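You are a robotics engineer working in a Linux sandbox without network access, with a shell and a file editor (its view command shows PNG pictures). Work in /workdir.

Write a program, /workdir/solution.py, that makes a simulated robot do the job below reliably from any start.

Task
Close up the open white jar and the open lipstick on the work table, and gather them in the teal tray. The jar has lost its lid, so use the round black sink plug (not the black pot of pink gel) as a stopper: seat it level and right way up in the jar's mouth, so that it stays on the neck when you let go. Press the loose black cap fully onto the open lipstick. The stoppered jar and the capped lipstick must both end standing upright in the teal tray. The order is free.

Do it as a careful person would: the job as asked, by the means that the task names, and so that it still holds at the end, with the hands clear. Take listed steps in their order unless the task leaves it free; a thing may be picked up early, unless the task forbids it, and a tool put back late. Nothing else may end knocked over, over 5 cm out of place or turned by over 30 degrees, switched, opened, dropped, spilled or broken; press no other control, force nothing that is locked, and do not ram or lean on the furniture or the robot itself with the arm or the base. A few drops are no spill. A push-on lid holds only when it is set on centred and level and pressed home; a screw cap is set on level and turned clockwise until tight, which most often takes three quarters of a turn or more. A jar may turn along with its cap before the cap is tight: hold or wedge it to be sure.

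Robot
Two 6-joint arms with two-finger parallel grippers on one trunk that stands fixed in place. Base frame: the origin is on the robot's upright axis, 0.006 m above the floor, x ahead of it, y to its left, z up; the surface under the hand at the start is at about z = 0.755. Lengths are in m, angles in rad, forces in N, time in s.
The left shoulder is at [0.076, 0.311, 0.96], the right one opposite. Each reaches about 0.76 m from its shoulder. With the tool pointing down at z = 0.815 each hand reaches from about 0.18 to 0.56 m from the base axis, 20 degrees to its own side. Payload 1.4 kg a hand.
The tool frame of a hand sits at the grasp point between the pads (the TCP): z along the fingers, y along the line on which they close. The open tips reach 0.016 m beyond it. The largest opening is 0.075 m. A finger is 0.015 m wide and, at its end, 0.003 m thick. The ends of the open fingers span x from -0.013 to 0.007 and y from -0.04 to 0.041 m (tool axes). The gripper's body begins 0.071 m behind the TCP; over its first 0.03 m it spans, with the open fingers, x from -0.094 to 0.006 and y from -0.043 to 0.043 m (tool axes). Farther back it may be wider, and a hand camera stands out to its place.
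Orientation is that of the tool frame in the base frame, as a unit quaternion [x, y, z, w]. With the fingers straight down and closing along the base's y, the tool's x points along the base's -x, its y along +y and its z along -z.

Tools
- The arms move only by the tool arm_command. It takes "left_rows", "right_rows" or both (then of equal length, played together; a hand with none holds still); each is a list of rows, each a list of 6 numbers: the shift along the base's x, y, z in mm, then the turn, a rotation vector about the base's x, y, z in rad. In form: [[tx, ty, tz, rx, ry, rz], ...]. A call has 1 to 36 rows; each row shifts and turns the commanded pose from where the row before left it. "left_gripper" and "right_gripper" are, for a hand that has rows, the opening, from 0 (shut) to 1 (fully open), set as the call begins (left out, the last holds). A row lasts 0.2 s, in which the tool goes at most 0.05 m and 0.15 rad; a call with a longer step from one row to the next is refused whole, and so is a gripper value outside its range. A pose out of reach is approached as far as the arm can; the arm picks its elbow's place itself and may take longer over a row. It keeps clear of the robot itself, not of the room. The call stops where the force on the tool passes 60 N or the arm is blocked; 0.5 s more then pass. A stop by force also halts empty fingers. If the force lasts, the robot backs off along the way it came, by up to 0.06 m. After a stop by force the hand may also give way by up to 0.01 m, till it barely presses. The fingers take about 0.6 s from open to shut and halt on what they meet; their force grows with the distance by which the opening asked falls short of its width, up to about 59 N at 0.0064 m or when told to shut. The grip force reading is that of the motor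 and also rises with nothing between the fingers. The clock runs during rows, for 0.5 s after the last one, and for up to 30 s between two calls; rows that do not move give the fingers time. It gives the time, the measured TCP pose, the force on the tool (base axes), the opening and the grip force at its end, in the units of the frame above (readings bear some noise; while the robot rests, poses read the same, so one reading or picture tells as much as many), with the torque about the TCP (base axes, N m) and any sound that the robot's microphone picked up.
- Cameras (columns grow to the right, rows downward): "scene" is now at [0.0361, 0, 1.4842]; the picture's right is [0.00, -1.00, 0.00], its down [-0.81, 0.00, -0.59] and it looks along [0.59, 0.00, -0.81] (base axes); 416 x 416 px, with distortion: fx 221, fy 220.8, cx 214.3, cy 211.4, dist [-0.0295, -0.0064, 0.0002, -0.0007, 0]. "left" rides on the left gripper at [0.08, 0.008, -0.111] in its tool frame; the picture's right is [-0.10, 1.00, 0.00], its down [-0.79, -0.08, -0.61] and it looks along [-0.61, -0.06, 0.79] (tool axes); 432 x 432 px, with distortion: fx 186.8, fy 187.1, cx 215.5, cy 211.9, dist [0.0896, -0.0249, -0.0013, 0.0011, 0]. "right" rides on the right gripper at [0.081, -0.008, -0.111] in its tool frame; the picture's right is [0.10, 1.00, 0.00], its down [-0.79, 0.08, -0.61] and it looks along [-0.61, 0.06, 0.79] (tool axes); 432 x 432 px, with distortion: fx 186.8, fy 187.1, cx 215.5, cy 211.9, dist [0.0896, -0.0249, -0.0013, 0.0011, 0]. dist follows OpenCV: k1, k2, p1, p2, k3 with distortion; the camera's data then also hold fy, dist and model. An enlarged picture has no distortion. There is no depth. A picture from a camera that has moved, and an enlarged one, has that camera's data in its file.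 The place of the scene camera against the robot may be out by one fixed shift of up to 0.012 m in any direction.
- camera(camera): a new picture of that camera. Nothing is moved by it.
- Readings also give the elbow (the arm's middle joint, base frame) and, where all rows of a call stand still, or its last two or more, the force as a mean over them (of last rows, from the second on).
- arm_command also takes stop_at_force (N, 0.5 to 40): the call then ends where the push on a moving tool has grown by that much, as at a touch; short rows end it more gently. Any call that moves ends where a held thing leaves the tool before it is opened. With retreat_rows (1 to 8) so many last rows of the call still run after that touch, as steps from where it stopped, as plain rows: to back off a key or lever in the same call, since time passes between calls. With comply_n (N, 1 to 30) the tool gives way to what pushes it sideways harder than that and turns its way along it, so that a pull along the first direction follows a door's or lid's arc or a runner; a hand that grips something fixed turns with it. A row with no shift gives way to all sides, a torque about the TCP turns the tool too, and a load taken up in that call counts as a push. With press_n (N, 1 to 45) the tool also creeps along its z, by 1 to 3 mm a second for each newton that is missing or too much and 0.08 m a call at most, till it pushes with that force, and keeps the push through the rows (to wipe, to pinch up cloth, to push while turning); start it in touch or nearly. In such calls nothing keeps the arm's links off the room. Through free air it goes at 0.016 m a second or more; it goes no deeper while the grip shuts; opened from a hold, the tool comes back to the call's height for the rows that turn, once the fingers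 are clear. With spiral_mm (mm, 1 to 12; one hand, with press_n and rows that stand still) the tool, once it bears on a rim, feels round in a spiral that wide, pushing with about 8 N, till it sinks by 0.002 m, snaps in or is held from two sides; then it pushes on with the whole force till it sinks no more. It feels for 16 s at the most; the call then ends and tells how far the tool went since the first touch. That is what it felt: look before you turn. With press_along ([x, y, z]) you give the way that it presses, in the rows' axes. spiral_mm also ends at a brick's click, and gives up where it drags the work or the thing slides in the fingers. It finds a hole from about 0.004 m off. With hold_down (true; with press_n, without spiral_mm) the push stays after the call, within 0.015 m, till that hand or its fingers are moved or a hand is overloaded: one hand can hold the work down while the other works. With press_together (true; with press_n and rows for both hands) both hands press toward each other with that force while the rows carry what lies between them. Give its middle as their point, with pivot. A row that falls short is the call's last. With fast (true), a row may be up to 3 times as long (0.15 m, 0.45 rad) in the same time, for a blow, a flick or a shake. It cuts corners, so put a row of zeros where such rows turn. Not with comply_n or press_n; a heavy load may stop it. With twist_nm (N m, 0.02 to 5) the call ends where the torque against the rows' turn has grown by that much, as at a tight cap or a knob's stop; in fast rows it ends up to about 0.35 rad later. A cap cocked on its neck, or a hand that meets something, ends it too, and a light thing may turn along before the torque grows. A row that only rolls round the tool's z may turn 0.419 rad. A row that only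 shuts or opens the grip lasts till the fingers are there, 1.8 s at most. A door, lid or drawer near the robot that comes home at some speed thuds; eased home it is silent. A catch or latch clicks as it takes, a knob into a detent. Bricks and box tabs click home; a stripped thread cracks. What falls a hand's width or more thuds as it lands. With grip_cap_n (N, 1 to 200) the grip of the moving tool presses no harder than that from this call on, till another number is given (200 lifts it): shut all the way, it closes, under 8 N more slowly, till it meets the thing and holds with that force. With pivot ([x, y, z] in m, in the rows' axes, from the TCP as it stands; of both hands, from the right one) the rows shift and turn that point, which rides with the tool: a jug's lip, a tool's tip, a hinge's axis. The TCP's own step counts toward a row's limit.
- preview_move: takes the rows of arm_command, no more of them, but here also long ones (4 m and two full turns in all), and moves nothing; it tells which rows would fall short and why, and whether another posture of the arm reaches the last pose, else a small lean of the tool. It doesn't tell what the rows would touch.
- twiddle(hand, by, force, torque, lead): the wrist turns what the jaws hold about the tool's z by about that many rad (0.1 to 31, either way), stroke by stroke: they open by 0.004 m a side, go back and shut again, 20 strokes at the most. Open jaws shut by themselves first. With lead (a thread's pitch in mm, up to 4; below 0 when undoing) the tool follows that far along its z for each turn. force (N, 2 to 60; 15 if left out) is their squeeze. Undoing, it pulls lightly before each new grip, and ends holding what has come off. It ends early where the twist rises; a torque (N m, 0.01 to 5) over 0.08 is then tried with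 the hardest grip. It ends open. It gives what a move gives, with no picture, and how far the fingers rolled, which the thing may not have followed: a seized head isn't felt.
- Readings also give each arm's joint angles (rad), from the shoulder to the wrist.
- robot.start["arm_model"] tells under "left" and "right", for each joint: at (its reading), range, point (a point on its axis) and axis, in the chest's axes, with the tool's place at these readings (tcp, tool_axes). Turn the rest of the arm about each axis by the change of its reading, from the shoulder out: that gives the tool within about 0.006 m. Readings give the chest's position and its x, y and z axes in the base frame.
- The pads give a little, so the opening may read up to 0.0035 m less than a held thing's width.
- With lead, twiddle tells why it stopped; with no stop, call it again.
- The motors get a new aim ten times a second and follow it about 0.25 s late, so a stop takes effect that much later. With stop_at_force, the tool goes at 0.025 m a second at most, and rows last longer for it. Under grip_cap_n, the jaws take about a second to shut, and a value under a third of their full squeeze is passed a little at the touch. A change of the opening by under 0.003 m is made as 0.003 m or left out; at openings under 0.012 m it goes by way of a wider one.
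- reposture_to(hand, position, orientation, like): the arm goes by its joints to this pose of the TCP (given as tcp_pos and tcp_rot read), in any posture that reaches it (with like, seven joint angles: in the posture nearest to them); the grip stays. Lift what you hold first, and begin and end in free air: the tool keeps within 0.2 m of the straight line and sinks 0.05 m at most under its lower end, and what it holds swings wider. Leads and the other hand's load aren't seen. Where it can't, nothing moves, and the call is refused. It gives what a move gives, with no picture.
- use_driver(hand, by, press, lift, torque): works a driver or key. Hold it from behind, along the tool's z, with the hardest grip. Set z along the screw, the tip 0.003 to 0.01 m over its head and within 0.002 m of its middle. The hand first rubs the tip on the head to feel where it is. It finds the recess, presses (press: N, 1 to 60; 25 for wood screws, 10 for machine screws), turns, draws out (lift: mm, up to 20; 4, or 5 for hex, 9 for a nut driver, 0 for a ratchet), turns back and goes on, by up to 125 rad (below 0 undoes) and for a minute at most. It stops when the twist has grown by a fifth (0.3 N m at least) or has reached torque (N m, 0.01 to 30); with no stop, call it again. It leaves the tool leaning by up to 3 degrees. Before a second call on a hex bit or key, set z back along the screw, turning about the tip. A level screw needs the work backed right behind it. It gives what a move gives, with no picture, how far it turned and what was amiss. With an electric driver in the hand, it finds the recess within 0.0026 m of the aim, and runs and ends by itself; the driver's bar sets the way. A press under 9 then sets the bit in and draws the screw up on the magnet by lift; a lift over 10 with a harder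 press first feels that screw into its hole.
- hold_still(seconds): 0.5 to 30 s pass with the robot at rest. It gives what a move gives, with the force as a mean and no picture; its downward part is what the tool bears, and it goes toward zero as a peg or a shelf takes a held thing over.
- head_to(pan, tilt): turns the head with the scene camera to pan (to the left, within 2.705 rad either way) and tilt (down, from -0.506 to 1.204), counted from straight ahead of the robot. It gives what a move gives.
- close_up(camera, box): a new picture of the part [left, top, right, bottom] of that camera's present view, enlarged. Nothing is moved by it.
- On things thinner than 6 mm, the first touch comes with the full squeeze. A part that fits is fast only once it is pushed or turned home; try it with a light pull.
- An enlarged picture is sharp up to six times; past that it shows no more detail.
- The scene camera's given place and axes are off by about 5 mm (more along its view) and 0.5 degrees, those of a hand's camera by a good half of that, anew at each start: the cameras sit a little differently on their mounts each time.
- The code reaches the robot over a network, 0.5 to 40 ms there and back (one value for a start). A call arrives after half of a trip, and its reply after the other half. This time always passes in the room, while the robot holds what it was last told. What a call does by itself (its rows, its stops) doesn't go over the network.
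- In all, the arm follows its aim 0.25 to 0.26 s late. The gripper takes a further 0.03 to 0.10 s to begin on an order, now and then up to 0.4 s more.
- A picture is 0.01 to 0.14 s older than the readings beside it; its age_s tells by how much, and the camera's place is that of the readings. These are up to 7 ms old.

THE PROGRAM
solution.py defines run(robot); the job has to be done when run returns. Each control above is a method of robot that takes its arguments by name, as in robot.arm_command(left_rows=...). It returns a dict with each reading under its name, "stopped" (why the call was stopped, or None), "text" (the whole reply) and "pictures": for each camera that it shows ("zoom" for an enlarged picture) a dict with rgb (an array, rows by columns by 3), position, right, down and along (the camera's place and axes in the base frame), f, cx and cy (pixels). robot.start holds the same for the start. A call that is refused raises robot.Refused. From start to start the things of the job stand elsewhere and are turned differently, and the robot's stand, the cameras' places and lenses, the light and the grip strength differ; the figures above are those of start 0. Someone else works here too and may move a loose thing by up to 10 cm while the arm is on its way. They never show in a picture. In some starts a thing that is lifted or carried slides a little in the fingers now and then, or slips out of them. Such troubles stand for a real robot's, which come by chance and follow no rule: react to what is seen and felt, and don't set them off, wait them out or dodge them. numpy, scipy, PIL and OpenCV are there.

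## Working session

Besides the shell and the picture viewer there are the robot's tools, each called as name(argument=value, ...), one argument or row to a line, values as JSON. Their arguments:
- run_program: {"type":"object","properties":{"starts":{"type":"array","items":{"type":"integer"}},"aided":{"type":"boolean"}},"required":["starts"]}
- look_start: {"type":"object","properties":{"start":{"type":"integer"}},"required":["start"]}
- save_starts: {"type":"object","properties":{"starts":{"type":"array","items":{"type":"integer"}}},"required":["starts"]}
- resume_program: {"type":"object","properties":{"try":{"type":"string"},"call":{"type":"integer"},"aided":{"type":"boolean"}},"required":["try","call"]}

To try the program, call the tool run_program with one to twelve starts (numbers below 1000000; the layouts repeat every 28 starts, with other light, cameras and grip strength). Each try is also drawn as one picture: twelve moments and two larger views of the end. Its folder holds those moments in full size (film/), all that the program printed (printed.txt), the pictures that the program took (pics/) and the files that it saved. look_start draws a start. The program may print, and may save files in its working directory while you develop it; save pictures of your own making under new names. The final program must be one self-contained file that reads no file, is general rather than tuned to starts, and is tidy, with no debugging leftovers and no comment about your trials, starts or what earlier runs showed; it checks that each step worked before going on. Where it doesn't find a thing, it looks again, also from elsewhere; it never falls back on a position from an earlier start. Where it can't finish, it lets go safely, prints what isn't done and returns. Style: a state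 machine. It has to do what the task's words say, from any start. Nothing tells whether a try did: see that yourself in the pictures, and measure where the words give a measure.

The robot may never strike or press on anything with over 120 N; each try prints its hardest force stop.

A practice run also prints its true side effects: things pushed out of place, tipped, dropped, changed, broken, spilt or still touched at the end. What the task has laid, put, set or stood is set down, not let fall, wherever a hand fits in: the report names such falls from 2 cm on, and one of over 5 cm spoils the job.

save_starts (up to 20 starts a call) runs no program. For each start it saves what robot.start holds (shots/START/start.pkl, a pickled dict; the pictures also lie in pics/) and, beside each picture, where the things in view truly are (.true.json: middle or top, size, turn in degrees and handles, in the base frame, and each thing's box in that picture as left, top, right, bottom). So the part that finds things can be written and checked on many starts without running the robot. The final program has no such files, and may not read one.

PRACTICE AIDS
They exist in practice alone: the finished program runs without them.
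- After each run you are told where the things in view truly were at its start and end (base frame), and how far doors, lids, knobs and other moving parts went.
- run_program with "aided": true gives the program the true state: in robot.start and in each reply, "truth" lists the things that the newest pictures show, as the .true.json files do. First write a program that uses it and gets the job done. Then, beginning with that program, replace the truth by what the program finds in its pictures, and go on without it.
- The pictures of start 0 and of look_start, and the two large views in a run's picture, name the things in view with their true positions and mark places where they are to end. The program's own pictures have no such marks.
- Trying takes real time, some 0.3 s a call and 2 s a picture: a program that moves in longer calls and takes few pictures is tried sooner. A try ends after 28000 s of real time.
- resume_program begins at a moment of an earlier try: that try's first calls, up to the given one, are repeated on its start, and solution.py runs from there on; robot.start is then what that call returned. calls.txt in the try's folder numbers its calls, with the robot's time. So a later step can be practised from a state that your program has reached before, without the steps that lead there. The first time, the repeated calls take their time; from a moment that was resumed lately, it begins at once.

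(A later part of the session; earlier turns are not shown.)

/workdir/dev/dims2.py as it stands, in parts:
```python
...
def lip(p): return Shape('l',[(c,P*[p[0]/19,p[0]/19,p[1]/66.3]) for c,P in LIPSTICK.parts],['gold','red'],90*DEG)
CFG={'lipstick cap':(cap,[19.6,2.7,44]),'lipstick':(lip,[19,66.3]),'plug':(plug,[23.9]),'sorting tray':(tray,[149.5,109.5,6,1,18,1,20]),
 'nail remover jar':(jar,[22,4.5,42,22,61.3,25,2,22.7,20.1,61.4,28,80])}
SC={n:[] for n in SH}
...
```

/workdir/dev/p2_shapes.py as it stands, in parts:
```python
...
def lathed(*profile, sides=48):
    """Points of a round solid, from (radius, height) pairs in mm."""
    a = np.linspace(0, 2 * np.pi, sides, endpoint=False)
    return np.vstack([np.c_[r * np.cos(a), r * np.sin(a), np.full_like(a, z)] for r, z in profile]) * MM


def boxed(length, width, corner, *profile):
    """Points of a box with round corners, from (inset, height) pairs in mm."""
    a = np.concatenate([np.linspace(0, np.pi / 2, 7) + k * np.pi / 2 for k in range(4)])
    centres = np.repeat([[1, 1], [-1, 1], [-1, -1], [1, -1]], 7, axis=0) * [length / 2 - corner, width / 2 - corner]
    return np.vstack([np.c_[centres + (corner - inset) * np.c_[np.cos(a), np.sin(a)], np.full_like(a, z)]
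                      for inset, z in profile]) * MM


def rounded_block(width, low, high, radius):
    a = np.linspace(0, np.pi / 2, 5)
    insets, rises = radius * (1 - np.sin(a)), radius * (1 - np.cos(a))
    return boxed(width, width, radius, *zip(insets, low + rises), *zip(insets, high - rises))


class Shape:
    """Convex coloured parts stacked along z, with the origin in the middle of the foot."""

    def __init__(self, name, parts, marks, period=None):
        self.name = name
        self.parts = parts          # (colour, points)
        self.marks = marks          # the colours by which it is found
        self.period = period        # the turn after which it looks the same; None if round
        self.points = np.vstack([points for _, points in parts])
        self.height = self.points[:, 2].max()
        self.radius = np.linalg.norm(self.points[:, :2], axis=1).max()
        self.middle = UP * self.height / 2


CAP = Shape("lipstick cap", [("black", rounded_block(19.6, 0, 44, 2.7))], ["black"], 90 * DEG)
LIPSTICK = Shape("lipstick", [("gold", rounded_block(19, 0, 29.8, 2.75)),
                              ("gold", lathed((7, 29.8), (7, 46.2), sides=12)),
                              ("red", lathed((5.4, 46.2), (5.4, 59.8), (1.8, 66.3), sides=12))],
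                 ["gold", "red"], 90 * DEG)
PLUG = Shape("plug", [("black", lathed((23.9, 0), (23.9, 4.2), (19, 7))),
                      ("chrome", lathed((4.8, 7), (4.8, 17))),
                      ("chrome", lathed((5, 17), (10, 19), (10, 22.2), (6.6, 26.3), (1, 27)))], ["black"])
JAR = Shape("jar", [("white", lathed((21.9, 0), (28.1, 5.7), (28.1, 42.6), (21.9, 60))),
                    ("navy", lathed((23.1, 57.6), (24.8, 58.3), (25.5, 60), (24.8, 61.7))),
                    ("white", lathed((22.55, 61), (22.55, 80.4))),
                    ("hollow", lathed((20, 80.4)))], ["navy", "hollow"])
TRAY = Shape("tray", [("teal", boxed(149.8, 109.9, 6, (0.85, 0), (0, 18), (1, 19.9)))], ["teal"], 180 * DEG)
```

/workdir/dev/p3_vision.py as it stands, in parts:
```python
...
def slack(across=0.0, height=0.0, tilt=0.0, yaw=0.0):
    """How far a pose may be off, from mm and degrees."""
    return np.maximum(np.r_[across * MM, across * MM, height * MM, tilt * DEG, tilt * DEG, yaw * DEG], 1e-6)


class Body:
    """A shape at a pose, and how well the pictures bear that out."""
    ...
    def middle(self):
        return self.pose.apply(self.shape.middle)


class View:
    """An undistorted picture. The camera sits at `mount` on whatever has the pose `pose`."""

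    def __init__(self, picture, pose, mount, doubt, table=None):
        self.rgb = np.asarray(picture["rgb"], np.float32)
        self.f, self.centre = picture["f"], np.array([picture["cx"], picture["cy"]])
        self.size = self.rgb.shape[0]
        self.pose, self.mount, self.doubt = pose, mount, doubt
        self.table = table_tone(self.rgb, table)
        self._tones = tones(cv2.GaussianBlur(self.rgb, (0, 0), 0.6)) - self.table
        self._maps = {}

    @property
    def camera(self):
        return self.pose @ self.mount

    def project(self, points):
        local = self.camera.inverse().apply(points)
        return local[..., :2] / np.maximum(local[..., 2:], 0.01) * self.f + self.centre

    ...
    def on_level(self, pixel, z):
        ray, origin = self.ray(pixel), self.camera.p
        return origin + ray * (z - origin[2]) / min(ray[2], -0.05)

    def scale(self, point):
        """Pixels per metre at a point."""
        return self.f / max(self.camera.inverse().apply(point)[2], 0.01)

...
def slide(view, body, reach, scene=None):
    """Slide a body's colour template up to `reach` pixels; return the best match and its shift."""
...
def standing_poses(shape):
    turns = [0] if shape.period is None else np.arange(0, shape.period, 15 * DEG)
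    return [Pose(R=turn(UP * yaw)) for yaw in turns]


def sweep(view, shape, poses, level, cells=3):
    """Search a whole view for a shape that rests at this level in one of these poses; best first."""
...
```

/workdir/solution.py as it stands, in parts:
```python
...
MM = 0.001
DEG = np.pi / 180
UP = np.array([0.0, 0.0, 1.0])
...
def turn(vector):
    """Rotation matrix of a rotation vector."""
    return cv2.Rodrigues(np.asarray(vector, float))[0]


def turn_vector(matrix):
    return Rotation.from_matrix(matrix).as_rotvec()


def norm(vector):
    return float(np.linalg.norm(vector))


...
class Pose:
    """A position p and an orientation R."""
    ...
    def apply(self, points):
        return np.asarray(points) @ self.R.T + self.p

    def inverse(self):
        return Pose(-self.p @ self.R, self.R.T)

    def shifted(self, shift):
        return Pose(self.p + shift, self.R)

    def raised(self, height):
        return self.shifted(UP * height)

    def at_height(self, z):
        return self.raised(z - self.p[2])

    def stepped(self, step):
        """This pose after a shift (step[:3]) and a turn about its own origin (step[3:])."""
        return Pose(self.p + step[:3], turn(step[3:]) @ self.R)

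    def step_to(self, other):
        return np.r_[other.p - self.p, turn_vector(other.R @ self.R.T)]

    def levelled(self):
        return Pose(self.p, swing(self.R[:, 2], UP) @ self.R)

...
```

View /tmp/m.png

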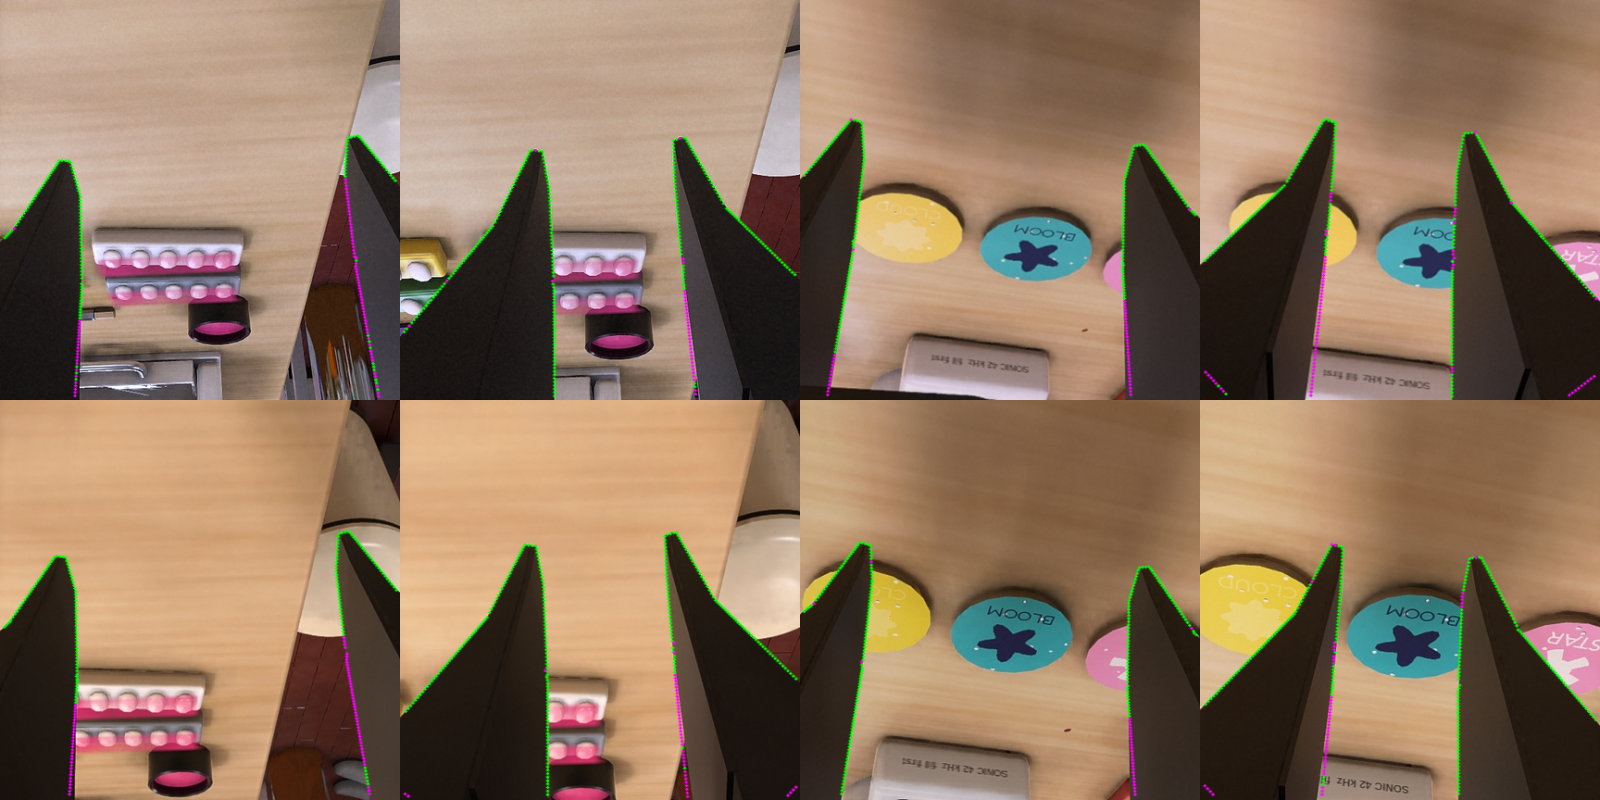

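```bash
cd /workdir && cp dev/p4_arm.py dev/old_arm.py && python3 - <<'EOF'
s=open('dev/p2_shapes.py').read()
s=s[:s.index('class Shape')]+'''class Shape:
    """Convex coloured parts stacked along z, with the origin in the middle of the foot."""

    def __init__(self, name, parts, marks, period=None, grip=(0, 0)):
        self.name = name
        self.parts = parts          # (colour, points)
        self.marks = marks          # the colours by which it is found
        self.period = period        # the turn after which it looks the same; None if round
        self.grip_height, self.grip_width = np.multiply(grip, MM)
        self.points = np.vstack([points for _, points in parts])
        self.height = self.points[:, 2].max()
        self.radius = np.linalg.norm(self.points[:, :2], axis=1).max()
        self.middle = UP * self.height / 2
        self.boxes = np.array([[self.points.min(axis=0), self.points.max(axis=0)]])     # what a hand keeps clear of


def fingers(width):
    """The two fingers at this opening, in the tool's frame."""
    tip = [[5.5, 0, 16], [6, 2.6, 16], [-5.5, 0, 16]]
    knuckle = [[-21, 0, -2], [4, 0, -2], [5.5, 7.7, -10.7]]
    root = [[-40.4, 0, -45], [2, 0, -45], [4.2, 23.3, -45]]
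    parts = [("black", (np.array(points) * MM + [0, width / 2, 0]) * [1, side, 1])
             for side in (1, -1) for points in (tip + knuckle, knuckle + root)]
    return Shape("fingers", parts, ["black"])


SHOULDER, SLEEVE_TOP = 30 * MM, 46.2 * MM       # heights on the lipstick
TRAY_FLOOR, TRAY_INSIDE = 3.5 * MM, np.array([68, 48]) * MM

CAP = Shape("lipstick cap", [("black", rounded_block(19.6, 0, 44, 2.7))], ["black"], 90 * DEG, grip=(30, 19.6))
LIPSTICK = Shape("open lipstick", [("gold", rounded_block(19, 0, 29.8, 2.75)),
                                   ("gold", lathed((7, 29.8), (7, 46.2), sides=12)),
                                   ("red", lathed((5.4, 46.2), (5.4, 59.8), (1.8, 66.3), sides=12))],
                 ["gold", "red"], 90 * DEG, grip=(24, 19))
CAPPED = Shape("capped lipstick", [("gold", rounded_block(19, 0, 29.8, 2.75)),
                                   ("black", rounded_block(19.6, 30.3, 74.3, 2.7))],
               ["gold", "black"], 90 * DEG, grip=(56, 19.6))
PLUG = Shape("plug", [("black", lathed((23.9, 0), (23.9, 4.2), (19, 7))),
                      ("chrome", lathed((4.8, 7), (4.8, 17))),
                      ("chrome", lathed((5, 17), (10, 19), (10, 22.2), (6.6, 26.3), (1, 27)))],
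             ["black"], grip=(22, 20))
JAR = Shape("jar", [("white", lathed((21.9, 0), (28.1, 5.7), (28.1, 42.6), (21.9, 60))),
                    ("navy", lathed((23.1, 57.6), (24.8, 58.3), (25.5, 60), (24.8, 61.7))),
                    ("white", lathed((22.55, 61), (22.55, 80.4))),
                    ("hollow", lathed((20, 80.4)))], ["navy", "hollow"], grip=(74, 45))
TRAY = Shape("tray", [("teal", boxed(149.8, 109.9, 6, (0.85, 0), (0, 18), (1, 19.9)))], ["teal"], 180 * DEG)
TRAY.boxes = MM * np.array([[[68, -55, 0], [75, 55, 20]], [[-75, -55, 0], [-68, 55, 20]],
                            [[-75, 48, 0], [75, 55, 20]], [[-75, -55, 0], [75, -48, 20]]])

'''
open('dev/p2_shapes.py','w').write(s)

s=open('dev/p3_vision.py').read()
s=s.replace('''        return self.pose.apply(self.shape.middle)

''','''        return self.pose.apply(self.shape.middle)

    @property
    def points(self):
        return self.pose.apply(self.shape.points)

    @property
    def score(self):
        return self.match * self.support

    def distances(self, points):
        local = self.pose.inverse().apply(points)[:, None]
        low, high = self.shape.boxes[:, 0], self.shape.boxes[:, 1]
        return np.linalg.norm(local - np.clip(local, low, high), axis=2).min(axis=1)

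''',1)
open('dev/p3_vision.py','w').write(s)
EOF
cat > dev/p4_arm.py <<'EOF'

# ---------------------------------------------------------------------------------------- arms

class Setback(Exception):
    """A step did not work out; the job takes stock and tries again."""


def camera_pose(picture):
    axes = np.c_[picture["right"], picture["down"], picture["along"]]
    return Pose(picture["position"], Rotation.from_matrix(axes).as_matrix())


def attitude(heading, lean):
    """The tool's orientation with the fingers leaning from straight down toward a heading."""
    return turn(UP * heading) @ turn([0, np.pi - lean, 0])


def hand_spheres(width):
    """Centres (tool frame) and radii of balls that cover the fingers, the gripper's body and the camera."""
    half = width / 2 / MM
    one_side = np.array([[0, half + 1, 11, 5], [-5, half + 1, -4, 8], [-14, half + 4, -28, 15], [-20, half + 8, -52, 22],
                         [-18, 22, -95, 26], [-70, 22, -95, 26], [90, 4, -124, 32]]) * MM
    balls = np.vstack([one_side, one_side * [1, -1, 1, 1]])
    return balls[:, :3], balls[:, 3]


class Arm:
    """One arm. `reading` is the pose that the robot reports; all other poses are corrected by sight."""

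    JOINTS = [0, 1, 3, 4, 5, 6]
    EASY = np.array([0, 0.4, 1.6, 0.7, 1.57, 0])            # a posture far from all limits
    STIFFNESS = np.array([80, 80, 80, 10, 10, 10])          # N m / rad
    OPENING = 75 * MM
    PAD = np.array([-2, 0, 6]) * MM                         # where the fingers pinch, in the tool's frame

    def __init__(self, robot, side):
        self.robot, self.side = robot, side
        self.sign = 1 if side == "left" else -1
        model = robot.start["arm_model"][side]
        chest = Pose(robot.start["chest position"], Rotation.from_matrix(robot.start["chest axes"]).as_matrix().T)
        self.zero, self.limits = np.array(model["at"])[self.JOINTS], np.array(model["range"])[self.JOINTS]
        self.limits[2, 0] = 0.5                             # the elbow stays bent
        self.pivots = chest.apply(model["point"])[self.JOINTS]
        self.axes = [chest.R @ model["axis"][j] / norm(model["axis"][j]) for j in self.JOINTS]
        self.tool = chest @ Pose(model["tcp"], Rotation.from_matrix(model["tool_axes"]).as_matrix().T)
        self.error = np.zeros(6)                            # the step from the reading to the true pose
        self.held = None                                    # a Body in the tool's frame
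        self.parked = False
        self.read(robot.start)
        self.mount = self.reading.inverse() @ camera_pose(robot.start["pictures"][side])

    def read(self, reply):
        rotation = Rotation.from_quat(reply[self.side + "_tcp_rot"]).as_matrix()
        self.reading = Pose(reply[self.side + "_tcp_pos"], rotation)
        self.width = reply[self.side + "_gripper_width"]
        self.heard = reply.get("heard") or ""

    @property
    def pose(self):
        return self.reading.stepped(self.error)

    @property
    def load(self):
        """The pose of the held thing."""
        return self.pose @ self.held.pose

    def heading_to(self, point):
        return np.arctan2(*(point - self.pivots[0])[1::-1])

    def chain(self, angles):
        """The tool's pose at these joint angles, and its Jacobian."""
        link, axes, pivots = Pose(), [], []
        for axis, pivot, angle in zip(self.axes, self.pivots, angles - self.zero):
            axes.append(link.R @ axis)
            pivots.append(link.apply(pivot))
            rotation = turn(axis * angle)
            link = link @ Pose(pivot - rotation @ pivot, rotation)
        tool = link @ self.tool
        return tool, np.c_[np.cross(axes, tool.p - pivots), axes].T

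    def posture(self, pose):
        """The joint angles for a pose, and by how much they stay off their limits (below 0: out of reach)."""
        angles = self.EASY.copy()
        for _ in range(16):
            tool, jacobian = self.chain(angles)
            miss = tool.step_to(pose)
            if norm(miss) < 1e-4:
                return angles, min((angles - self.limits[:, 0]).min(), (self.limits[:, 1] - angles).min())
            step = np.linalg.solve(jacobian.T @ jacobian + 1e-5 * np.eye(6), jacobian.T @ miss)
            angles += step * min(1, 0.5 / np.abs(step).max())
        return angles, -1.0

    def reaches(self, *poses, margin=0.2):
        return all(self.posture(pose.stepped(-self.error))[1] > margin for pose in poses)

    def step(self, step, pace=30 * MM, **options):
        """Shift (step[:3]) and turn (step[3:]) the commanded pose, easing in and out."""
        count = min(36, int(1.6 * max(norm(step[:3]) / pace, norm(step[3:]) / 0.13)) + 1)
        shares = np.sin((np.arange(count) + 0.5) * np.pi / count)
        options[self.side + "_rows"] = np.outer(shares / shares.sum(), np.r_[step[:3] / MM, step[3:]]).tolist()
        reply = self.robot.arm_command(**options)
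        self.read(reply)
        if self.held and self.width < self.held.shape.grip_width - 12 * MM:
            name, self.held = self.held.shape.name, None
            raise Setback(f"the {name} slipped out of the fingers")
        if reply["stopped"]:
            raise Setback(f"the {self.side} arm was stopped: {reply['stopped']}")

    def move(self, goal, pace=30 * MM, within=np.inf):
        """Go to a pose; friction leaves the arm short, so repeat until it is within that distance."""
        for _ in range(4):
            self.step(self.pose.step_to(goal), pace)
            if norm(goal.p - self.pose.p) < within:
                break
        self.parked = False

    def grip(self, width, force=200):
        self.step(np.zeros(6), grip_cap_n=force, **{self.side + "_gripper": min(1.0, width / self.OPENING)})

    def push(self, force):
        """Bear down by so many more newtons. The soft joints give unevenly, so the step is not vertical."""
        jacobian = self.chain(self.posture(self.reading)[0])[1]
        self.step(jacobian @ (jacobian[2] * -force / self.STIFFNESS), 6 * MM)

    def touch_down(self, goal):
        """Sink onto the pose where the load should come to rest, until the arm stops following.

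        Returns how far the command has run on past that touch."""
        excess = 0.0
        for _ in range(30):
            before = self.pose
            aside = (goal.p - before.p)[:2]
            down = 4 * MM if before.p[2] - goal.p[2] > 8 * MM else 2.5 * MM
            self.step(np.r_[0.5 * aside * (norm(aside) > 0.7 * MM), -down, 0, 0, 0])
            excess = max(0.0, excess + down - (before.p[2] - self.pose.p[2]))
            gap = self.pose.p[2] - goal.p[2]
            if excess > 6 * MM + max(0.0, 2 * gap):
                return excess
            if excess > 18 * MM or gap < -12 * MM:
                break
        raise Setback(f"the {self.held.shape.name} did not come to rest where it should")

EOF
cat > dev/p5_table.py <<'EOF'

# ------------------------------------------------------------------------- what is on the table

class Table:
    """What the cameras have shown of the things, in the frame of the head's camera."""

    LEVEL = 0.76            # the table top by definition; the cameras' and arms' heights are fitted to it
    CRUISE = LEVEL + 0.15   # an empty hand passes over everything at this height
    SURE = {TRAY: 0.4, JAR: 0.14, PLUG: 0.62, LIPSTICK: 0.3, CAPPED: 0.3, CAP: 0.38}    # least score of a find

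    def __init__(self, robot, arms):
        self.robot, self.arms = robot, arms
        self.head = None    # pose of the head's camera
        self.tone = None    # colour of the table top
        self.things = {}    # Body by Shape

    # ---- pictures

    def zoom(self, camera, pose, mount, points, margin=0.0):
        """An enlarged view of some points with a margin around them."""
        lens = self.robot.start["pictures"][camera]
        size = len(lens["rgb"])
        local = (pose @ mount).inverse().apply(points)
        depth = np.maximum(local[:, 2:], 0.03)
        rays = np.clip(np.vstack([(local[:, :2] + side * margin) / depth for side in (-1, 1)]), -1.2, 1.2)
        spread = (rays ** 2).sum(axis=1, keepdims=True)
        pixels = rays * (1 + lens["dist"][0] * spread + lens["dist"][1] * spread ** 2) * lens["f"] + [lens["cx"], lens["cy"]]
        half = int(np.clip(np.ptp(pixels, axis=0).max() / 2, size / 12, size / 2))
        x, y = (int(n) for n in np.clip((pixels.min(axis=0) + pixels.max(axis=0)) / 2, half, size - half))
        reply = self.robot.close_up(camera=camera, box=[x - half, y - half, x + half, y + half])
        return View(reply["pictures"]["zoom"], pose, mount, slack(), self.tone)

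    def head_view(self, points, margin):
        return self.zoom("scene", self.head, Pose(), points, margin)

    def hand_view(self, arm, points, margin):
        return self.zoom(arm.side, arm.pose, arm.mount, points, margin)

    def scene(self, view, body):
        """A body among the other known things, back to front."""
        others = [Body(shape, thing.pose) for shape, thing in self.things.items()
                  if shape not in (body.shape, TRAY) and view.camera.inverse().apply(thing.middle)[2] > 0.08]
        return sorted(others + [body], key=lambda thing: -norm(thing.middle - view.camera.p))

    # ---- setting up

    def aim_head(self):
        self.robot.head_to(pan=0.0, tilt=1.05)
        self.head = camera_pose(self.robot.camera(camera="scene")["pictures"]["scene"])
        self.tone = self.head_view([[0.43, 0, self.LEVEL]], 0.15).table

    def calibrate(self, arm):
        """Find where a hand's camera really sits, from how it sees the fingers."""
        body = Body(fingers(arm.width), arm.pose, slack(4, 4))
        view = self.hand_view(arm, arm.pose.apply([[0, 0, 8 * MM]]), arm.width / 2 + 16 * MM)
        for reach in (8 * MM, 2 * MM):
            fit([view], [body], reach)
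        arm.calibrated = body.support > 0.5
        if arm.calibrated:
            arm.mount = body.pose.inverse() @ view.camera

    # ---- finding things

    def measure(self, view, body, reach):
        """Move a body to where a view shows it, up to `reach` away."""
        scene = self.scene(view, body)
        shift = slide(view, body, reach * view.scale(body.middle), scene)[1]
        body.pose = body.pose.shifted(view.on_level(view.project(body.middle) + shift, body.middle[2]) - body.middle)
        fit([view], scene, max(2.5 * MM, 0.06 * body.shape.radius))
        return body

    def confirm(self, shape, pose, height=1.0):
        """Measure a thing with the head's camera where it is expected; None if it is not there."""
        body = Body(shape, pose, slack(10, height, 0, 15 if shape.period else 0))
        self.measure(self.head_view(body.points, 25 * MM), body, 15 * MM)
        return body if body.score > self.SURE[shape] else None

    def lookouts(self):
        """Sets of views of the table: first from the head, then from each hand."""
        yield [self.head_view([[0.435, y, self.LEVEL]], 0.22) for y in (0.22, 0, -0.22)]

    def search(self, shape, views):
        found = []
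        for view in views:
            for body in sweep(view, shape, standing_poses(shape), self.LEVEL)[:3]:
                body.doubt = slack(10, 1 if TRAY in self.things else 15, 0, 10 if shape.period else 0)
                found.append(self.measure(view, body, 5 * MM))
        found.sort(key=lambda body: -body.score)
        for body in found[:2]:
            if body.score > 0.7 * self.SURE[shape]:
                body = self.confirm(shape, body.pose, body.doubt[2] / MM)
                if body:
                    return body
        return None

    def take_stock(self, shapes):
        """Look for each of these things where it was last known, and all over the table if it is not there."""
        for shape in shapes:
            if shape in self.things:
                body = self.confirm(shape, self.things.pop(shape).pose)
                if body:
                    self.things[shape] = body
        lookouts = self.lookouts()
        while missing := [shape for shape in shapes if shape not in self.things]:
            views = next(lookouts, None)
            if views is None:
                raise Setback("cannot find the " + " and the ".join(shape.name for shape in missing))
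            for shape in missing:
                body = self.search(shape, views)
                if body and shape is TRAY:
                    rise = self.LEVEL - body.pose.p[2]
                    self.head = self.head.raised(rise)
                    for node in views + [body]:
                        node.pose = node.pose.raised(rise)
                if body:
                    self.things[shape] = body

    # ---- guiding a hand

    def sight(self, arm, shape, reach, tilt=0.5):
        """Correct an arm's pose by where its camera sees a resting thing, up to `reach` from the expected place."""
        known = self.things[shape].pose
        body = Body(shape, known, slack(reach / MM, reach / MM, tilt, 2 * tilt if shape.period else 0))
        view = self.hand_view(arm, body.points, reach + 3 * MM)
        scene = self.scene(view, body) + self.hand(arm)
        shift = slide(view, body, reach * view.scale(body.middle), scene)[1]
        body.pose = body.pose.shifted(view.camera.R[:, :2] @ shift / view.scale(body.middle))
        if reach > 10 * MM:
            fit([view], scene, max(4 * MM, 0.2 * shape.radius))
        fit([view], scene)
        if body.support < 0.4 or body.match < 0.15:
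            raise Setback(f"the {shape.name} is not where it was")
        arm.error = arm.reading.step_to(known @ body.pose.inverse() @ arm.pose)

    @staticmethod
    def hand(arm):
        held = [Body(arm.held.shape, arm.load)] if arm.held else []
        return held + [Body(fingers(arm.width), arm.pose)]

    def sight_load(self, arm):
        """Measure how the held thing sits in the fingers."""
        scene = self.hand(arm)
        body = scene[0]
        body.doubt = slack(3, 3, 2, 3 if body.shape.period else 0)
        view = self.hand_view(arm, body.points, 12 * MM)
        fit([view], scene, 4 * MM)
        if body.support < 0.4:
            raise Setback(f"cannot make out the {body.shape.name} in the fingers")
        arm.held.pose = arm.pose.inverse() @ body.pose

    def sight_pair(self, arm, helper, lipstick, free):
        """Measure the held cap against the lipstick from two sides; returns the lipstick's pose.

        While the lipstick stands `free`, it also shows which way is up."""
        cap, hand = self.hand(arm)
        stick = Body(LIPSTICK, lipstick, slack(3, 3, 3, 3))
        cap.doubt = slack(1, 1, 1, 1)
        points = np.vstack([stick.points, cap.points])
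        views = [self.hand_view(viewer, points, 5 * MM) for viewer in (arm, helper)]
        views[1].doubt = slack(2, 2, 1, 1)
        fit(views, [stick, cap, hand], 3 * MM)
        if min(stick.support, cap.support) < 0.35:
            raise Setback("lost sight of the lipstick under the cap")
        known = self.things[LIPSTICK].pose
        anchor = (known if free else Pose(known.p, stick.pose.R)) @ stick.pose.inverse()
        arm.held.pose = arm.pose.inverse() @ cap.pose
        for viewer, view in zip((arm, helper), views):
            viewer.error = viewer.reading.step_to(anchor @ view.pose)
        return anchor @ stick.pose

    # ---- room

    def clearance(self, pose, width, ignore, held=None):
        """The least distance from a hand at this pose, and from what it holds, to the things and the table."""
        centres, radii = hand_spheres(width)
        centres = pose.apply(centres)
        least = (centres[:, 2] - radii - self.LEVEL)[radii > 20 * MM].min()
        if held:
            points = pose.apply(held.points[::3])
            centres, radii = np.vstack([centres, points]), np.r_[radii, np.zeros(len(points))]
        return min([least] + [(thing.distances(centres) - radii).min()
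                              for shape, thing in self.things.items() if shape not in ignore])

    def in_tray(self, shape):
        body = self.things[shape]
        place = self.things[TRAY].pose.inverse().apply(body.pose.p)
        return body.pose.tilt < 5 * DEG and (np.abs(place[:2]) < TRAY_INSIDE - 0.6 * shape.radius).all()

    def stoppered(self):
        place = self.things[JAR].pose.inverse() @ self.things[PLUG].pose
        return norm(place.p - UP * JAR.height) < 3.5 * MM and place.tilt < 5 * DEG

EOF
cat > dev/p6_job.py <<'EOF'

# ------------------------------------------------------------------------------------ planning

class Errand:
    """One thing to be taken and put onto another: by which arm, gripped how, and where it ends."""

    def __init__(self, table, shape, onto, spot):
        self.shape, self.onto = shape, onto
        self.opening = shape.grip_width + 26 * MM
        thing, base = table.things[shape], table.things[onto].pose
        places = [Pose(spot, turn(UP * yaw)) for yaw in np.arange(0, 360, 90 if onto is LIPSTICK else 15) * DEG]
        choices = []
        for grasp in self.grasps(thing):
            hold = thing.pose.inverse() @ grasp
            first = self.crowding(table, grasp, [shape])
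            for place in places:
                end = base @ place @ hold
                strains = {arm: self.strain(arm, grasp) + self.strain(arm, end) for arm in table.arms}
                if min(strains.values()) < 8:
                    crowding = first + self.crowding(table, end, [shape, onto])
                    choices += [(strain + crowding, arm, hold, place) for arm, strain in strains.items()]
        for _, self.arm, self.hold, self.place in sorted(choices, key=lambda choice: choice[0])[:600]:
            ends = thing.pose @ self.hold, base @ self.place @ self.hold
            if self.arm.reaches(*(end.at_height(table.CRUISE) for end in ends), *ends):
                return
        raise Setback(f"no arm can take the {shape.name} to the {onto.name}")

    @staticmethod
    def grasps(thing):
        pinch = thing.pose.apply(UP * thing.shape.grip_height)
        headings = thing.pose.yaw + np.arange(0, 359 * DEG, thing.shape.period or 15 * DEG)
        for heading, lean in itertools.product(headings, np.array([8, 15, 22, 29, 36, 43, 50]) * DEG):
            rotation = attitude(heading, lean)
            yield Pose(pinch - rotation @ Arm.PAD, rotation)

    @staticmethod
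    def strain(arm, pose):
        """How awkward a pose is for an arm."""
        distance = norm((pose.p - arm.pivots[0])[:2])
        easy = attitude(arm.heading_to(pose.p), np.interp(distance, [0.46, 0.64], [22, 46]) * DEG)
        off = turn_vector(pose.R @ easy.T)
        return off[2] ** 2 + 4 * (pose.R[2, 0] - easy[2, 0]) ** 2 + 8 * max(0.0, distance - 0.42)

    def crowding(self, table, pose, ignore):
        return 3 * max(0.0, 1 - table.clearance(pose, self.opening, ignore) / (22 * MM)) ** 2


# ------------------------------------------------------------------------------------- the job

class Job:
    """The state machine. Each state is a method that returns the next state, or raises Setback."""

    SETBACKS = 3
    ERRANDS = 7

    def __init__(self, robot):
        self.robot = robot
        self.arms = [Arm(robot, "left"), Arm(robot, "right")]
        self.table = Table(robot, self.arms)
        self.capped = False
        self.errand = None
        self.errands = self.setbacks = 0

    def run(self):
        state = self.prepare
        while state:
            try:
                state = state()
            except (Setback, self.robot.Refused) as setback:
                print(f"{state.__name__}: {setback}")
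                self.setbacks += 1
                state = self.recover if self.setbacks < self.SETBACKS else None

    @property
    def arm(self):
        return self.errand.arm

    @property
    def target(self):
        """The tool's pose that puts the held thing in its place."""
        place = self.table.things[self.errand.onto].pose @ self.errand.place
        return place @ self.arm.held.pose.inverse()

    # ---- states

    def prepare(self):
        self.park()
        self.table.aim_head()
        return self.survey

    def survey(self):
        self.park()
        self.table.take_stock([TRAY, JAR, PLUG] + ([CAPPED] if self.capped else [LIPSTICK, CAP]))
        return self.choose

    def choose(self):
        table = self.table
        if not self.capped:
            task = CAP, LIPSTICK, UP * SHOULDER
        elif not table.in_tray(JAR):
            task = JAR, TRAY, self.spot_in_tray(JAR)
        elif not table.stoppered():
            task = PLUG, JAR, UP * JAR.height
        elif not table.in_tray(CAPPED):
            task = CAPPED, TRAY, self.spot_in_tray(CAPPED)
        else:
            return self.report
        self.errands += 1
        if self.errands > self.ERRANDS:
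            return self.report
        self.errand = Errand(table, *task)
        return self.approach

    def approach(self):
        arm, table, shape = self.arm, self.table, self.errand.shape
        grasp = table.things[shape].pose @ self.errand.hold
        arm.grip(self.errand.opening)
        arm.move(grasp.at_height(max(table.CRUISE, grasp.p[2] + 55 * MM)))
        if not arm.calibrated:
            table.calibrate(arm)
        arm.move(grasp.raised(55 * MM))
        table.sight(arm, shape, 35 * MM, tilt=4)
        arm.move(grasp.raised(32 * MM), within=4 * MM)
        table.sight(arm, shape, 10 * MM, tilt=2)
        arm.move(grasp.raised(3 * MM), 12 * MM, within=4 * MM)
        for _ in range(4):
            table.sight(arm, shape, 8 * MM)
            if norm(grasp.p - arm.pose.p) < 2 * MM:
                break
            arm.move(grasp, within=1.5 * MM)
        if norm(grasp.p - arm.pose.p) > 4 * MM:
            raise Setback(f"cannot get the fingers around the {shape.name}")
        return self.take

    def take(self):
        arm, shape = self.arm, self.errand.shape
        arm.grip(0, 6)
        arm.grip(0, 55 if shape is CAP else 30)
        if abs(arm.width - shape.grip_width) > 6 * MM:
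            raise Setback(f"the fingers missed the {shape.name}")
        self.origin = self.table.things.pop(shape).pose
        arm.held = Body(shape, arm.pose.inverse() @ self.origin)
        self.table.sight_load(arm)
        return self.carry

    def carry(self):
        arm, table, onto = self.arm, self.table, self.errand.onto
        start, end = arm.pose, self.target
        above = table.things[onto].points[:, 2].max() + 18 * MM - (end @ arm.held.pose).p[2] + end.p[2]
        way = [start.stepped(start.step_to(end) * share) for share in np.linspace(0.1, 1, 20)]
        for height in above + np.arange(0, 110, 10) * MM:
            if min(table.clearance(pose.at_height(height), arm.width, [onto], arm.held) for pose in way) > 14 * MM:
                break
        arm.move(start.at_height(height), 20 * MM, within=6 * MM)
        arm.move(end.at_height(height), 20 * MM)
        table.sight_load(arm)
        table.sight(arm, onto, 20 * MM, tilt=2)
        arm.move(self.target.at_height(above), 15 * MM, within=4 * MM)
        return self.thread_cap if onto is LIPSTICK else self.set_down

    def thread_cap(self):
        """Lower the cap over the bullet and the sleeve, watched by both hands' cameras."""
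        arm, table = self.arm, self.table
        helper = self.post_helper()
        stand = lipstick = table.things[LIPSTICK].pose
        height, excess = np.inf, 0.0
        for attempt in range(50):
            free = height > LIPSTICK.height + 4 * MM
            lipstick = table.sight_pair(arm, helper, lipstick, free)
            cap = arm.load
            height = lipstick.inverse().apply(cap.p)[2]
            miss = (lipstick.apply(UP * height) - cap.p)[:2]
            if height < SLEEVE_TOP - 3 * MM:
                return self.press_cap
            tolerance = (0.6 + 0.03 * attempt) * MM
            floor = LIPSTICK.height + 5 * MM if norm(miss) > 3 * MM else SLEEVE_TOP + 3 * MM if norm(miss) > tolerance else 0
            down = np.clip(height - floor, 0, np.clip(height - SLEEVE_TOP, 3 * MM, 6 * MM)) * (excess < 6 * MM or free)
            aside = 0.8 * miss
            if excess > 4 * MM and height < SLEEVE_TOP + 2 * MM:
                aside = miss / norm(miss) * 1.5 * MM
            goal = Pose(cap.p + np.r_[aside, -down], (stand @ self.errand.place).R if free else cap.R)
            before = arm.pose
            arm.move(goal @ arm.held.pose.inverse())
            excess = 0.0 if free else max(0.0, excess + down - (before.p[2] - arm.pose.p[2]))
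            note('thread', height * 1000, miss * 1000, 'tilt', lipstick.tilt / DEG, cap.tilt / DEG, 'down', down * 1000, 'ex', excess * 1000)
            if lipstick.tilt > 9 * DEG:
                break
        raise Setback("the cap does not go over the sleeve")

    def press_cap(self):
        arm, table = self.arm, self.table
        excess = arm.touch_down(self.target)
        force = 0
        while "snap" not in arm.heard and force < 42:
            arm.push(3)
            force += 3
        arm.push(3)
        arm.push(-force - 3)
        arm.step(np.r_[UP * excess, 0, 0, 0])
        self.capped = True
        table.things[CAPPED] = Body(CAPPED, arm.load.levelled().at_height(table.things.pop(LIPSTICK).pose.p[2]))
        return self.let_go

    def set_down(self):
        arm, table = self.arm, self.table
        for height in (12 * MM, 6 * MM):
            table.sight_load(arm)
            table.sight(arm, self.errand.onto, 8 * MM, tilt=1)
            arm.move(self.target.raised(height), 12 * MM, within=2 * MM)
        table.sight(arm, self.errand.onto, 8 * MM)
        excess = arm.touch_down(self.target)
        arm.step(np.r_[UP * excess, 0, 0, 0])
        rest = (table.things[self.errand.onto].pose @ self.errand.place).p[2]
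        table.things[self.errand.shape] = Body(self.errand.shape, arm.load.levelled().at_height(rest))
        return self.let_go

    def let_go(self):
        arm = self.arm
        arm.held = None
        arm.grip(arm.width + 5 * MM)
        arm.grip(self.errand.opening)
        arm.move(arm.pose.raised(45 * MM), 12 * MM)
        return self.survey

    def recover(self):
        if self.errand and self.arm.held:
            return None
        return self.let_go if self.errand else self.prepare

    def report(self):
        print("done")

    # ---- helpers

    def park(self):
        for arm in self.arms:
            if not arm.parked:
                if arm.pose.p[2] < self.table.CRUISE:
                    arm.move(arm.pose.at_height(self.table.CRUISE + 10 * MM))
                arm.move(Pose([0.22, 0.47 * arm.sign, 1.0], attitude(0, 0)), 45 * MM)
                arm.parked = True

    def post_helper(self):
        """Bring the free hand to where its camera sees the lipstick from the side."""
        helper = next(arm for arm in self.arms if arm is not self.arm)
        lipstick = self.table.things[LIPSTICK].pose.at_height(self.table.CRUISE)
        side = self.arm.pose.R[:, 1] * self.arm.sign
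        heading = self.arm.sign * np.clip(self.arm.sign * np.arctan2(side[1], side[0]), 20 * DEG, 95 * DEG)
        for distance in np.arange(0.16, 0.5, 0.02):
            post = Pose(lipstick.p - turn(UP * heading)[:, 0] * distance, attitude(heading, 35 * DEG))
            if helper.reaches(post):
                break
        helper.grip(Arm.OPENING)
        helper.move(post, 40 * MM)
        self.table.sight(helper, LIPSTICK, 50 * MM, tilt=4)
        return helper

    def spot_in_tray(self, shape):
        """The jar takes the end of the tray nearer to it, unless the lipstick is there; the lipstick the other."""
        things = self.table.things
        along = {other: things[TRAY].pose.inverse().apply(things[other].middle)[0] for other in (JAR, CAPPED)}
        if shape is JAR:
            end = -along[CAPPED] if self.table.in_tray(CAPPED) else along[JAR] - along[CAPPED]
            return np.r_[np.copysign(26 * MM, end), 0, TRAY_FLOOR]
        return np.r_[np.copysign(40 * MM, -along[JAR]), 0, TRAY_FLOOR]


def run(robot):
    Job(robot).run()
EOF
sed -i 's/        self.parked = False\n        self.read/X/; 0,/        self.parked = False/s//        self.parked = self.calibrated = False/' dev/p4_arm.py
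sed -i 's/        self.heard = reply.get("heard") or ""/        self.heard += str(reply.get("heard") or "")/; s/^        self.parked = self.calibrated = False/&\n        self.heard = ""                                     # the sounds so far/' dev/p4_arm.py
cat > dev/dbg.py <<'EOF'


# ---- development only
import pickle, time, traceback
np.set_printoptions(precision=1, suppress=True, linewidth=200)
_S = dict(truth={}, n=0, t=0, log=[])
_NAMES = {'lipstick': 'lip', 'lipstick cap': 'cap', 'plug': 'plug', 'nail remover jar': 'jar', 'sorting tray': 'tray'}
_OUT = []
def note(*a):
    _OUT.append('%3d ' % _S['n'] + ' '.join('%.2f' % x if isinstance(x, float) else str(x) for x in a))
_print = print
def print(*a): note('PRINT', *a); _print('[%d]' % _S['n'], *a)
class _Spy:
    def __init__(s, r): s.r = r; s.start = r.start; s.Refused = r.Refused
    def __getattr__(s, name):
        def call(**kw):
            r = getattr(s.r, name)(**kw); _S['n'] += 1; _S['t'] = r.get('time_s', _S['t']); ch = []
            for t in r.get('truth', []):
                n = _NAMES.get(t['name'])
                if n:
                    v = (*np.round(np.array(t['centre'])*1000).astype(int).tolist(), int(t['yaw']), t['tilt'])
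                    if _S['truth'].get(n) != v: ch.append('%s %d %d %d y%d t%d' % (n, *v))
                    _S['truth'][n] = v
            if ch: note('   true', ' | '.join(ch))
            if r.get('heard') or r.get('stopped'): note('   HEARD', r.get('heard'), 'STOP', r.get('stopped'), r.get('left_gripper_width'), r.get('right_gripper_width'))
            return r
        return call
_fit = fit
def fit(views, bodies, reach=2.5*MM):
    pack = lambda p: (p.p.copy(), p.R.copy())
    e = dict(n=_S['n'], reach=reach, views=[(v.id, pack(v.pose), pack(v.mount), v.doubt) for v in views], truth=dict(_S['truth']),
             bodies=[(b.shape.name, pack(b.pose), b.doubt, abs(b.shape.points[0, 1])*2) for b in bodies])
    r = _fit(views, bodies, reach); e['out'] = [(pack(b.pose), b.match, b.support) for b in bodies]; _S['log'].append(e)
    _S['last'] = ' '.join('%s m%.2f s%.2f' % (b.shape.name[:6], b.match, b.support) for b in bodies if b.doubt is not None)
    return r
def _wrap(cls, name, after):
    f = getattr(cls, name)
    def g(self, *a, **k):
        pre = [(x.error.copy(), x.held and x.held.pose) for x in a if isinstance(x, Arm)]
        try: r = f(self, *a, **k)
        except Setback: note(name, 'FAILED', _S.get('last')); raise
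        after(self, r, pre, *a); return r
    g.__name__ = name; setattr(cls, name, g)
_U = np.repeat([1000, 1/DEG], 3)
def _z(s, r, pre, *a): r.id = _S['n']; _S.setdefault('pics', {})[r.id] = dict(jpg=cv2.imencode('.png', r.rgb.astype(np.uint8))[1], f=r.f, cx=r.centre[0], cy=r.centre[1], tone=s.tone, cam=a[0])
_wrap(Table, 'zoom', _z)
_wrap(Table, 'sight', lambda s, r, pre, arm, *a: note('sight', arm.side, _S['last'], 'err', arm.error*_U, 'd', (arm.error-pre[0][0])*_U))
_wrap(Table, 'sight_load', lambda s, r, pre, arm: note('load', _S['last'], 'w', arm.width*1000, 'd', pre[0][1].step_to(arm.held.pose)*_U, 'tilt', arm.load.tilt/DEG))
_wrap(Table, 'sight_pair', lambda s, r, pre, arm, *a: note('pair', _S['last'], 'd', pre[0][1].step_to(arm.held.pose)*_U))
_wrap(Table, 'calibrate', lambda s, r, pre, arm: note('calib', _S['last'], arm.mount.p*1000))
_wrap(Table, 'confirm', lambda s, r, pre, *a: note('confirm', _S['last'], r and (r.pose.p*1000, round(r.pose.yaw/DEG), round(r.pose.tilt/DEG))))
def _e(s, r, pre, table, *a):
    o = [(round(np.arctan2(-p.R[0, 1], p.R[1, 1])/DEG), round(-np.arcsin(p.R[2, 0])/DEG), round(table.clearance(p, s.opening, [s.shape, s.onto][:i+1])*1000)) for i, p in enumerate((table.things[s.shape].pose @ s.hold, table.things[s.onto].pose @ s.place @ s.hold))]
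    note('ERRAND', s.shape.name, s.arm.side, o)
_wrap(Errand, '__init__', _e)
for _n in ('survey', 'approach', 'take', 'carry', 'thread_cap', 'press_cap', 'set_down', 'let_go', 'recover'):
    _wrap(Job, _n, lambda s, r, pre, _n=_n: note('==', _n, 'over', _S['t']))
def run(robot):
    try: Job(_Spy(robot)).run()
    except Exception: print(traceback.format_exc()[-700:])
    _print('cpu %.0f' % time.process_time(), _S['truth'])
    open('notes.txt', 'w').write('\n'.join(_OUT)+'\n'); pickle.dump((_S['log'], _S.get('pics')), open('log.pkl', 'wb'))
EOF
cat > build.sh <<'EOF'
#!/bin/sh
cd /workdir; if [ "$1" = final ]; then cat dev/p[1-9]_*.py > solution.py; else cat dev/p[1-9]_*.py dev/dbg.py > solution.py; fi; python3 -c "import solution"
EOF
chmod +x build.sh; ./build.sh
```

```text
(no output)
```

run_program(
  starts=[0],
  aided=true,
)

```text
start 0: the program ran to its end; ended at 316 s after 376 calls; force stops 0; side effects: none; picture: runs/014_start0/film.png
truly, at the start (base frame, m): lipstick middle [0.432, 0.224, 0.787], turned 86.0 degrees; nail remover jar middle [0.5, -0.078, 0.794], turned 0.0 degrees; teal sorting tray top [0.369, 0.026, 0.758], turned 73.0 degrees; plug middle [0.409, -0.215, 0.768], turned -96.0 degrees; sorting tray middle [0.369, 0.026, 0.764], turned 73.0 degrees; settled polish bottle middle [0.565, -0.15, 0.791], turned -95.0 degrees; settled polish bottle middle [0.561, -0.2, 0.791], turned -95.0 degrees; settled polish bottle middle [0.569, -0.101, 0.791], turned -95.0 degrees; filled resin mould middle [0.586, -0.012, 0.761], turned 93.0 degrees; lipstick cap middle [0.44, 0.17, 0.776], turned 85.0 degrees; badge blank middle [0.561, -0.336, 0.758], turned -95.0 degrees; remover tin lid middle [0.662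, -0.188, 0.779], turned to -0.0 degrees (shut 0.0, open 105.0); polish remover tin middle [0.663, -0.188, 0.764], turned -95.0 degrees; used tip bar middle [0.576, 0.11, 0.763], turned 91.0 degrees; electric nail file switch middle [0.671, -0.038, 0.783], slid to 0.0 (shut 0.0, open 0.012); badge blank middle [0.555, -0.41, 0.758], turned -95.0 degrees
truly, at the end (base frame, m): lipstick middle [0.439, 0.224, 0.787], turned 86.0 degrees; nail remover jar middle [0.365, 0.006, 0.798], turned 17.0 degrees; teal sorting tray top [0.369, 0.026, 0.758], turned 74.0 degrees; plug middle [0.364, 0.006, 0.852], turned -61.0 degrees; lipstick cap middle [0.439, 0.224, 0.807], turned 178.0 degrees; silver ring middle [0.547, -0.51, 0.758], turned 85.0 degrees; silver bangle middle [0.541, -0.585, 0.76], turned 85.0 degrees; badge blank middle [0.555, -0.41, 0.758], turned -95.0 degrees; steel cuff middle [0.535, -0.66, 0.764], turned 85.0 degrees; badge blank middle [0.561, -0.336, 0.758], turned -95.0 degrees
truly, parts that move: remover tin lid turns from 0 (shut) to 105 (open) degrees: -0 at the start, -0 to -0 on the way, -0 at the end; electric nail file switch slides from 0 (shut) to 12 (open) mm: 0 at the start, 0 to 0 on the way, 0 at the end
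[376] done
cpu 18 {'lip': (439, 224, 787, 86, 0), 'jar': (365, 6, 798, 17, 0), 'plug': (364, 6, 852, -61, 0), 'tray': (369, 26, 764, 74, 0), 'cap': (439, 224, 807, 178, 0)}
```

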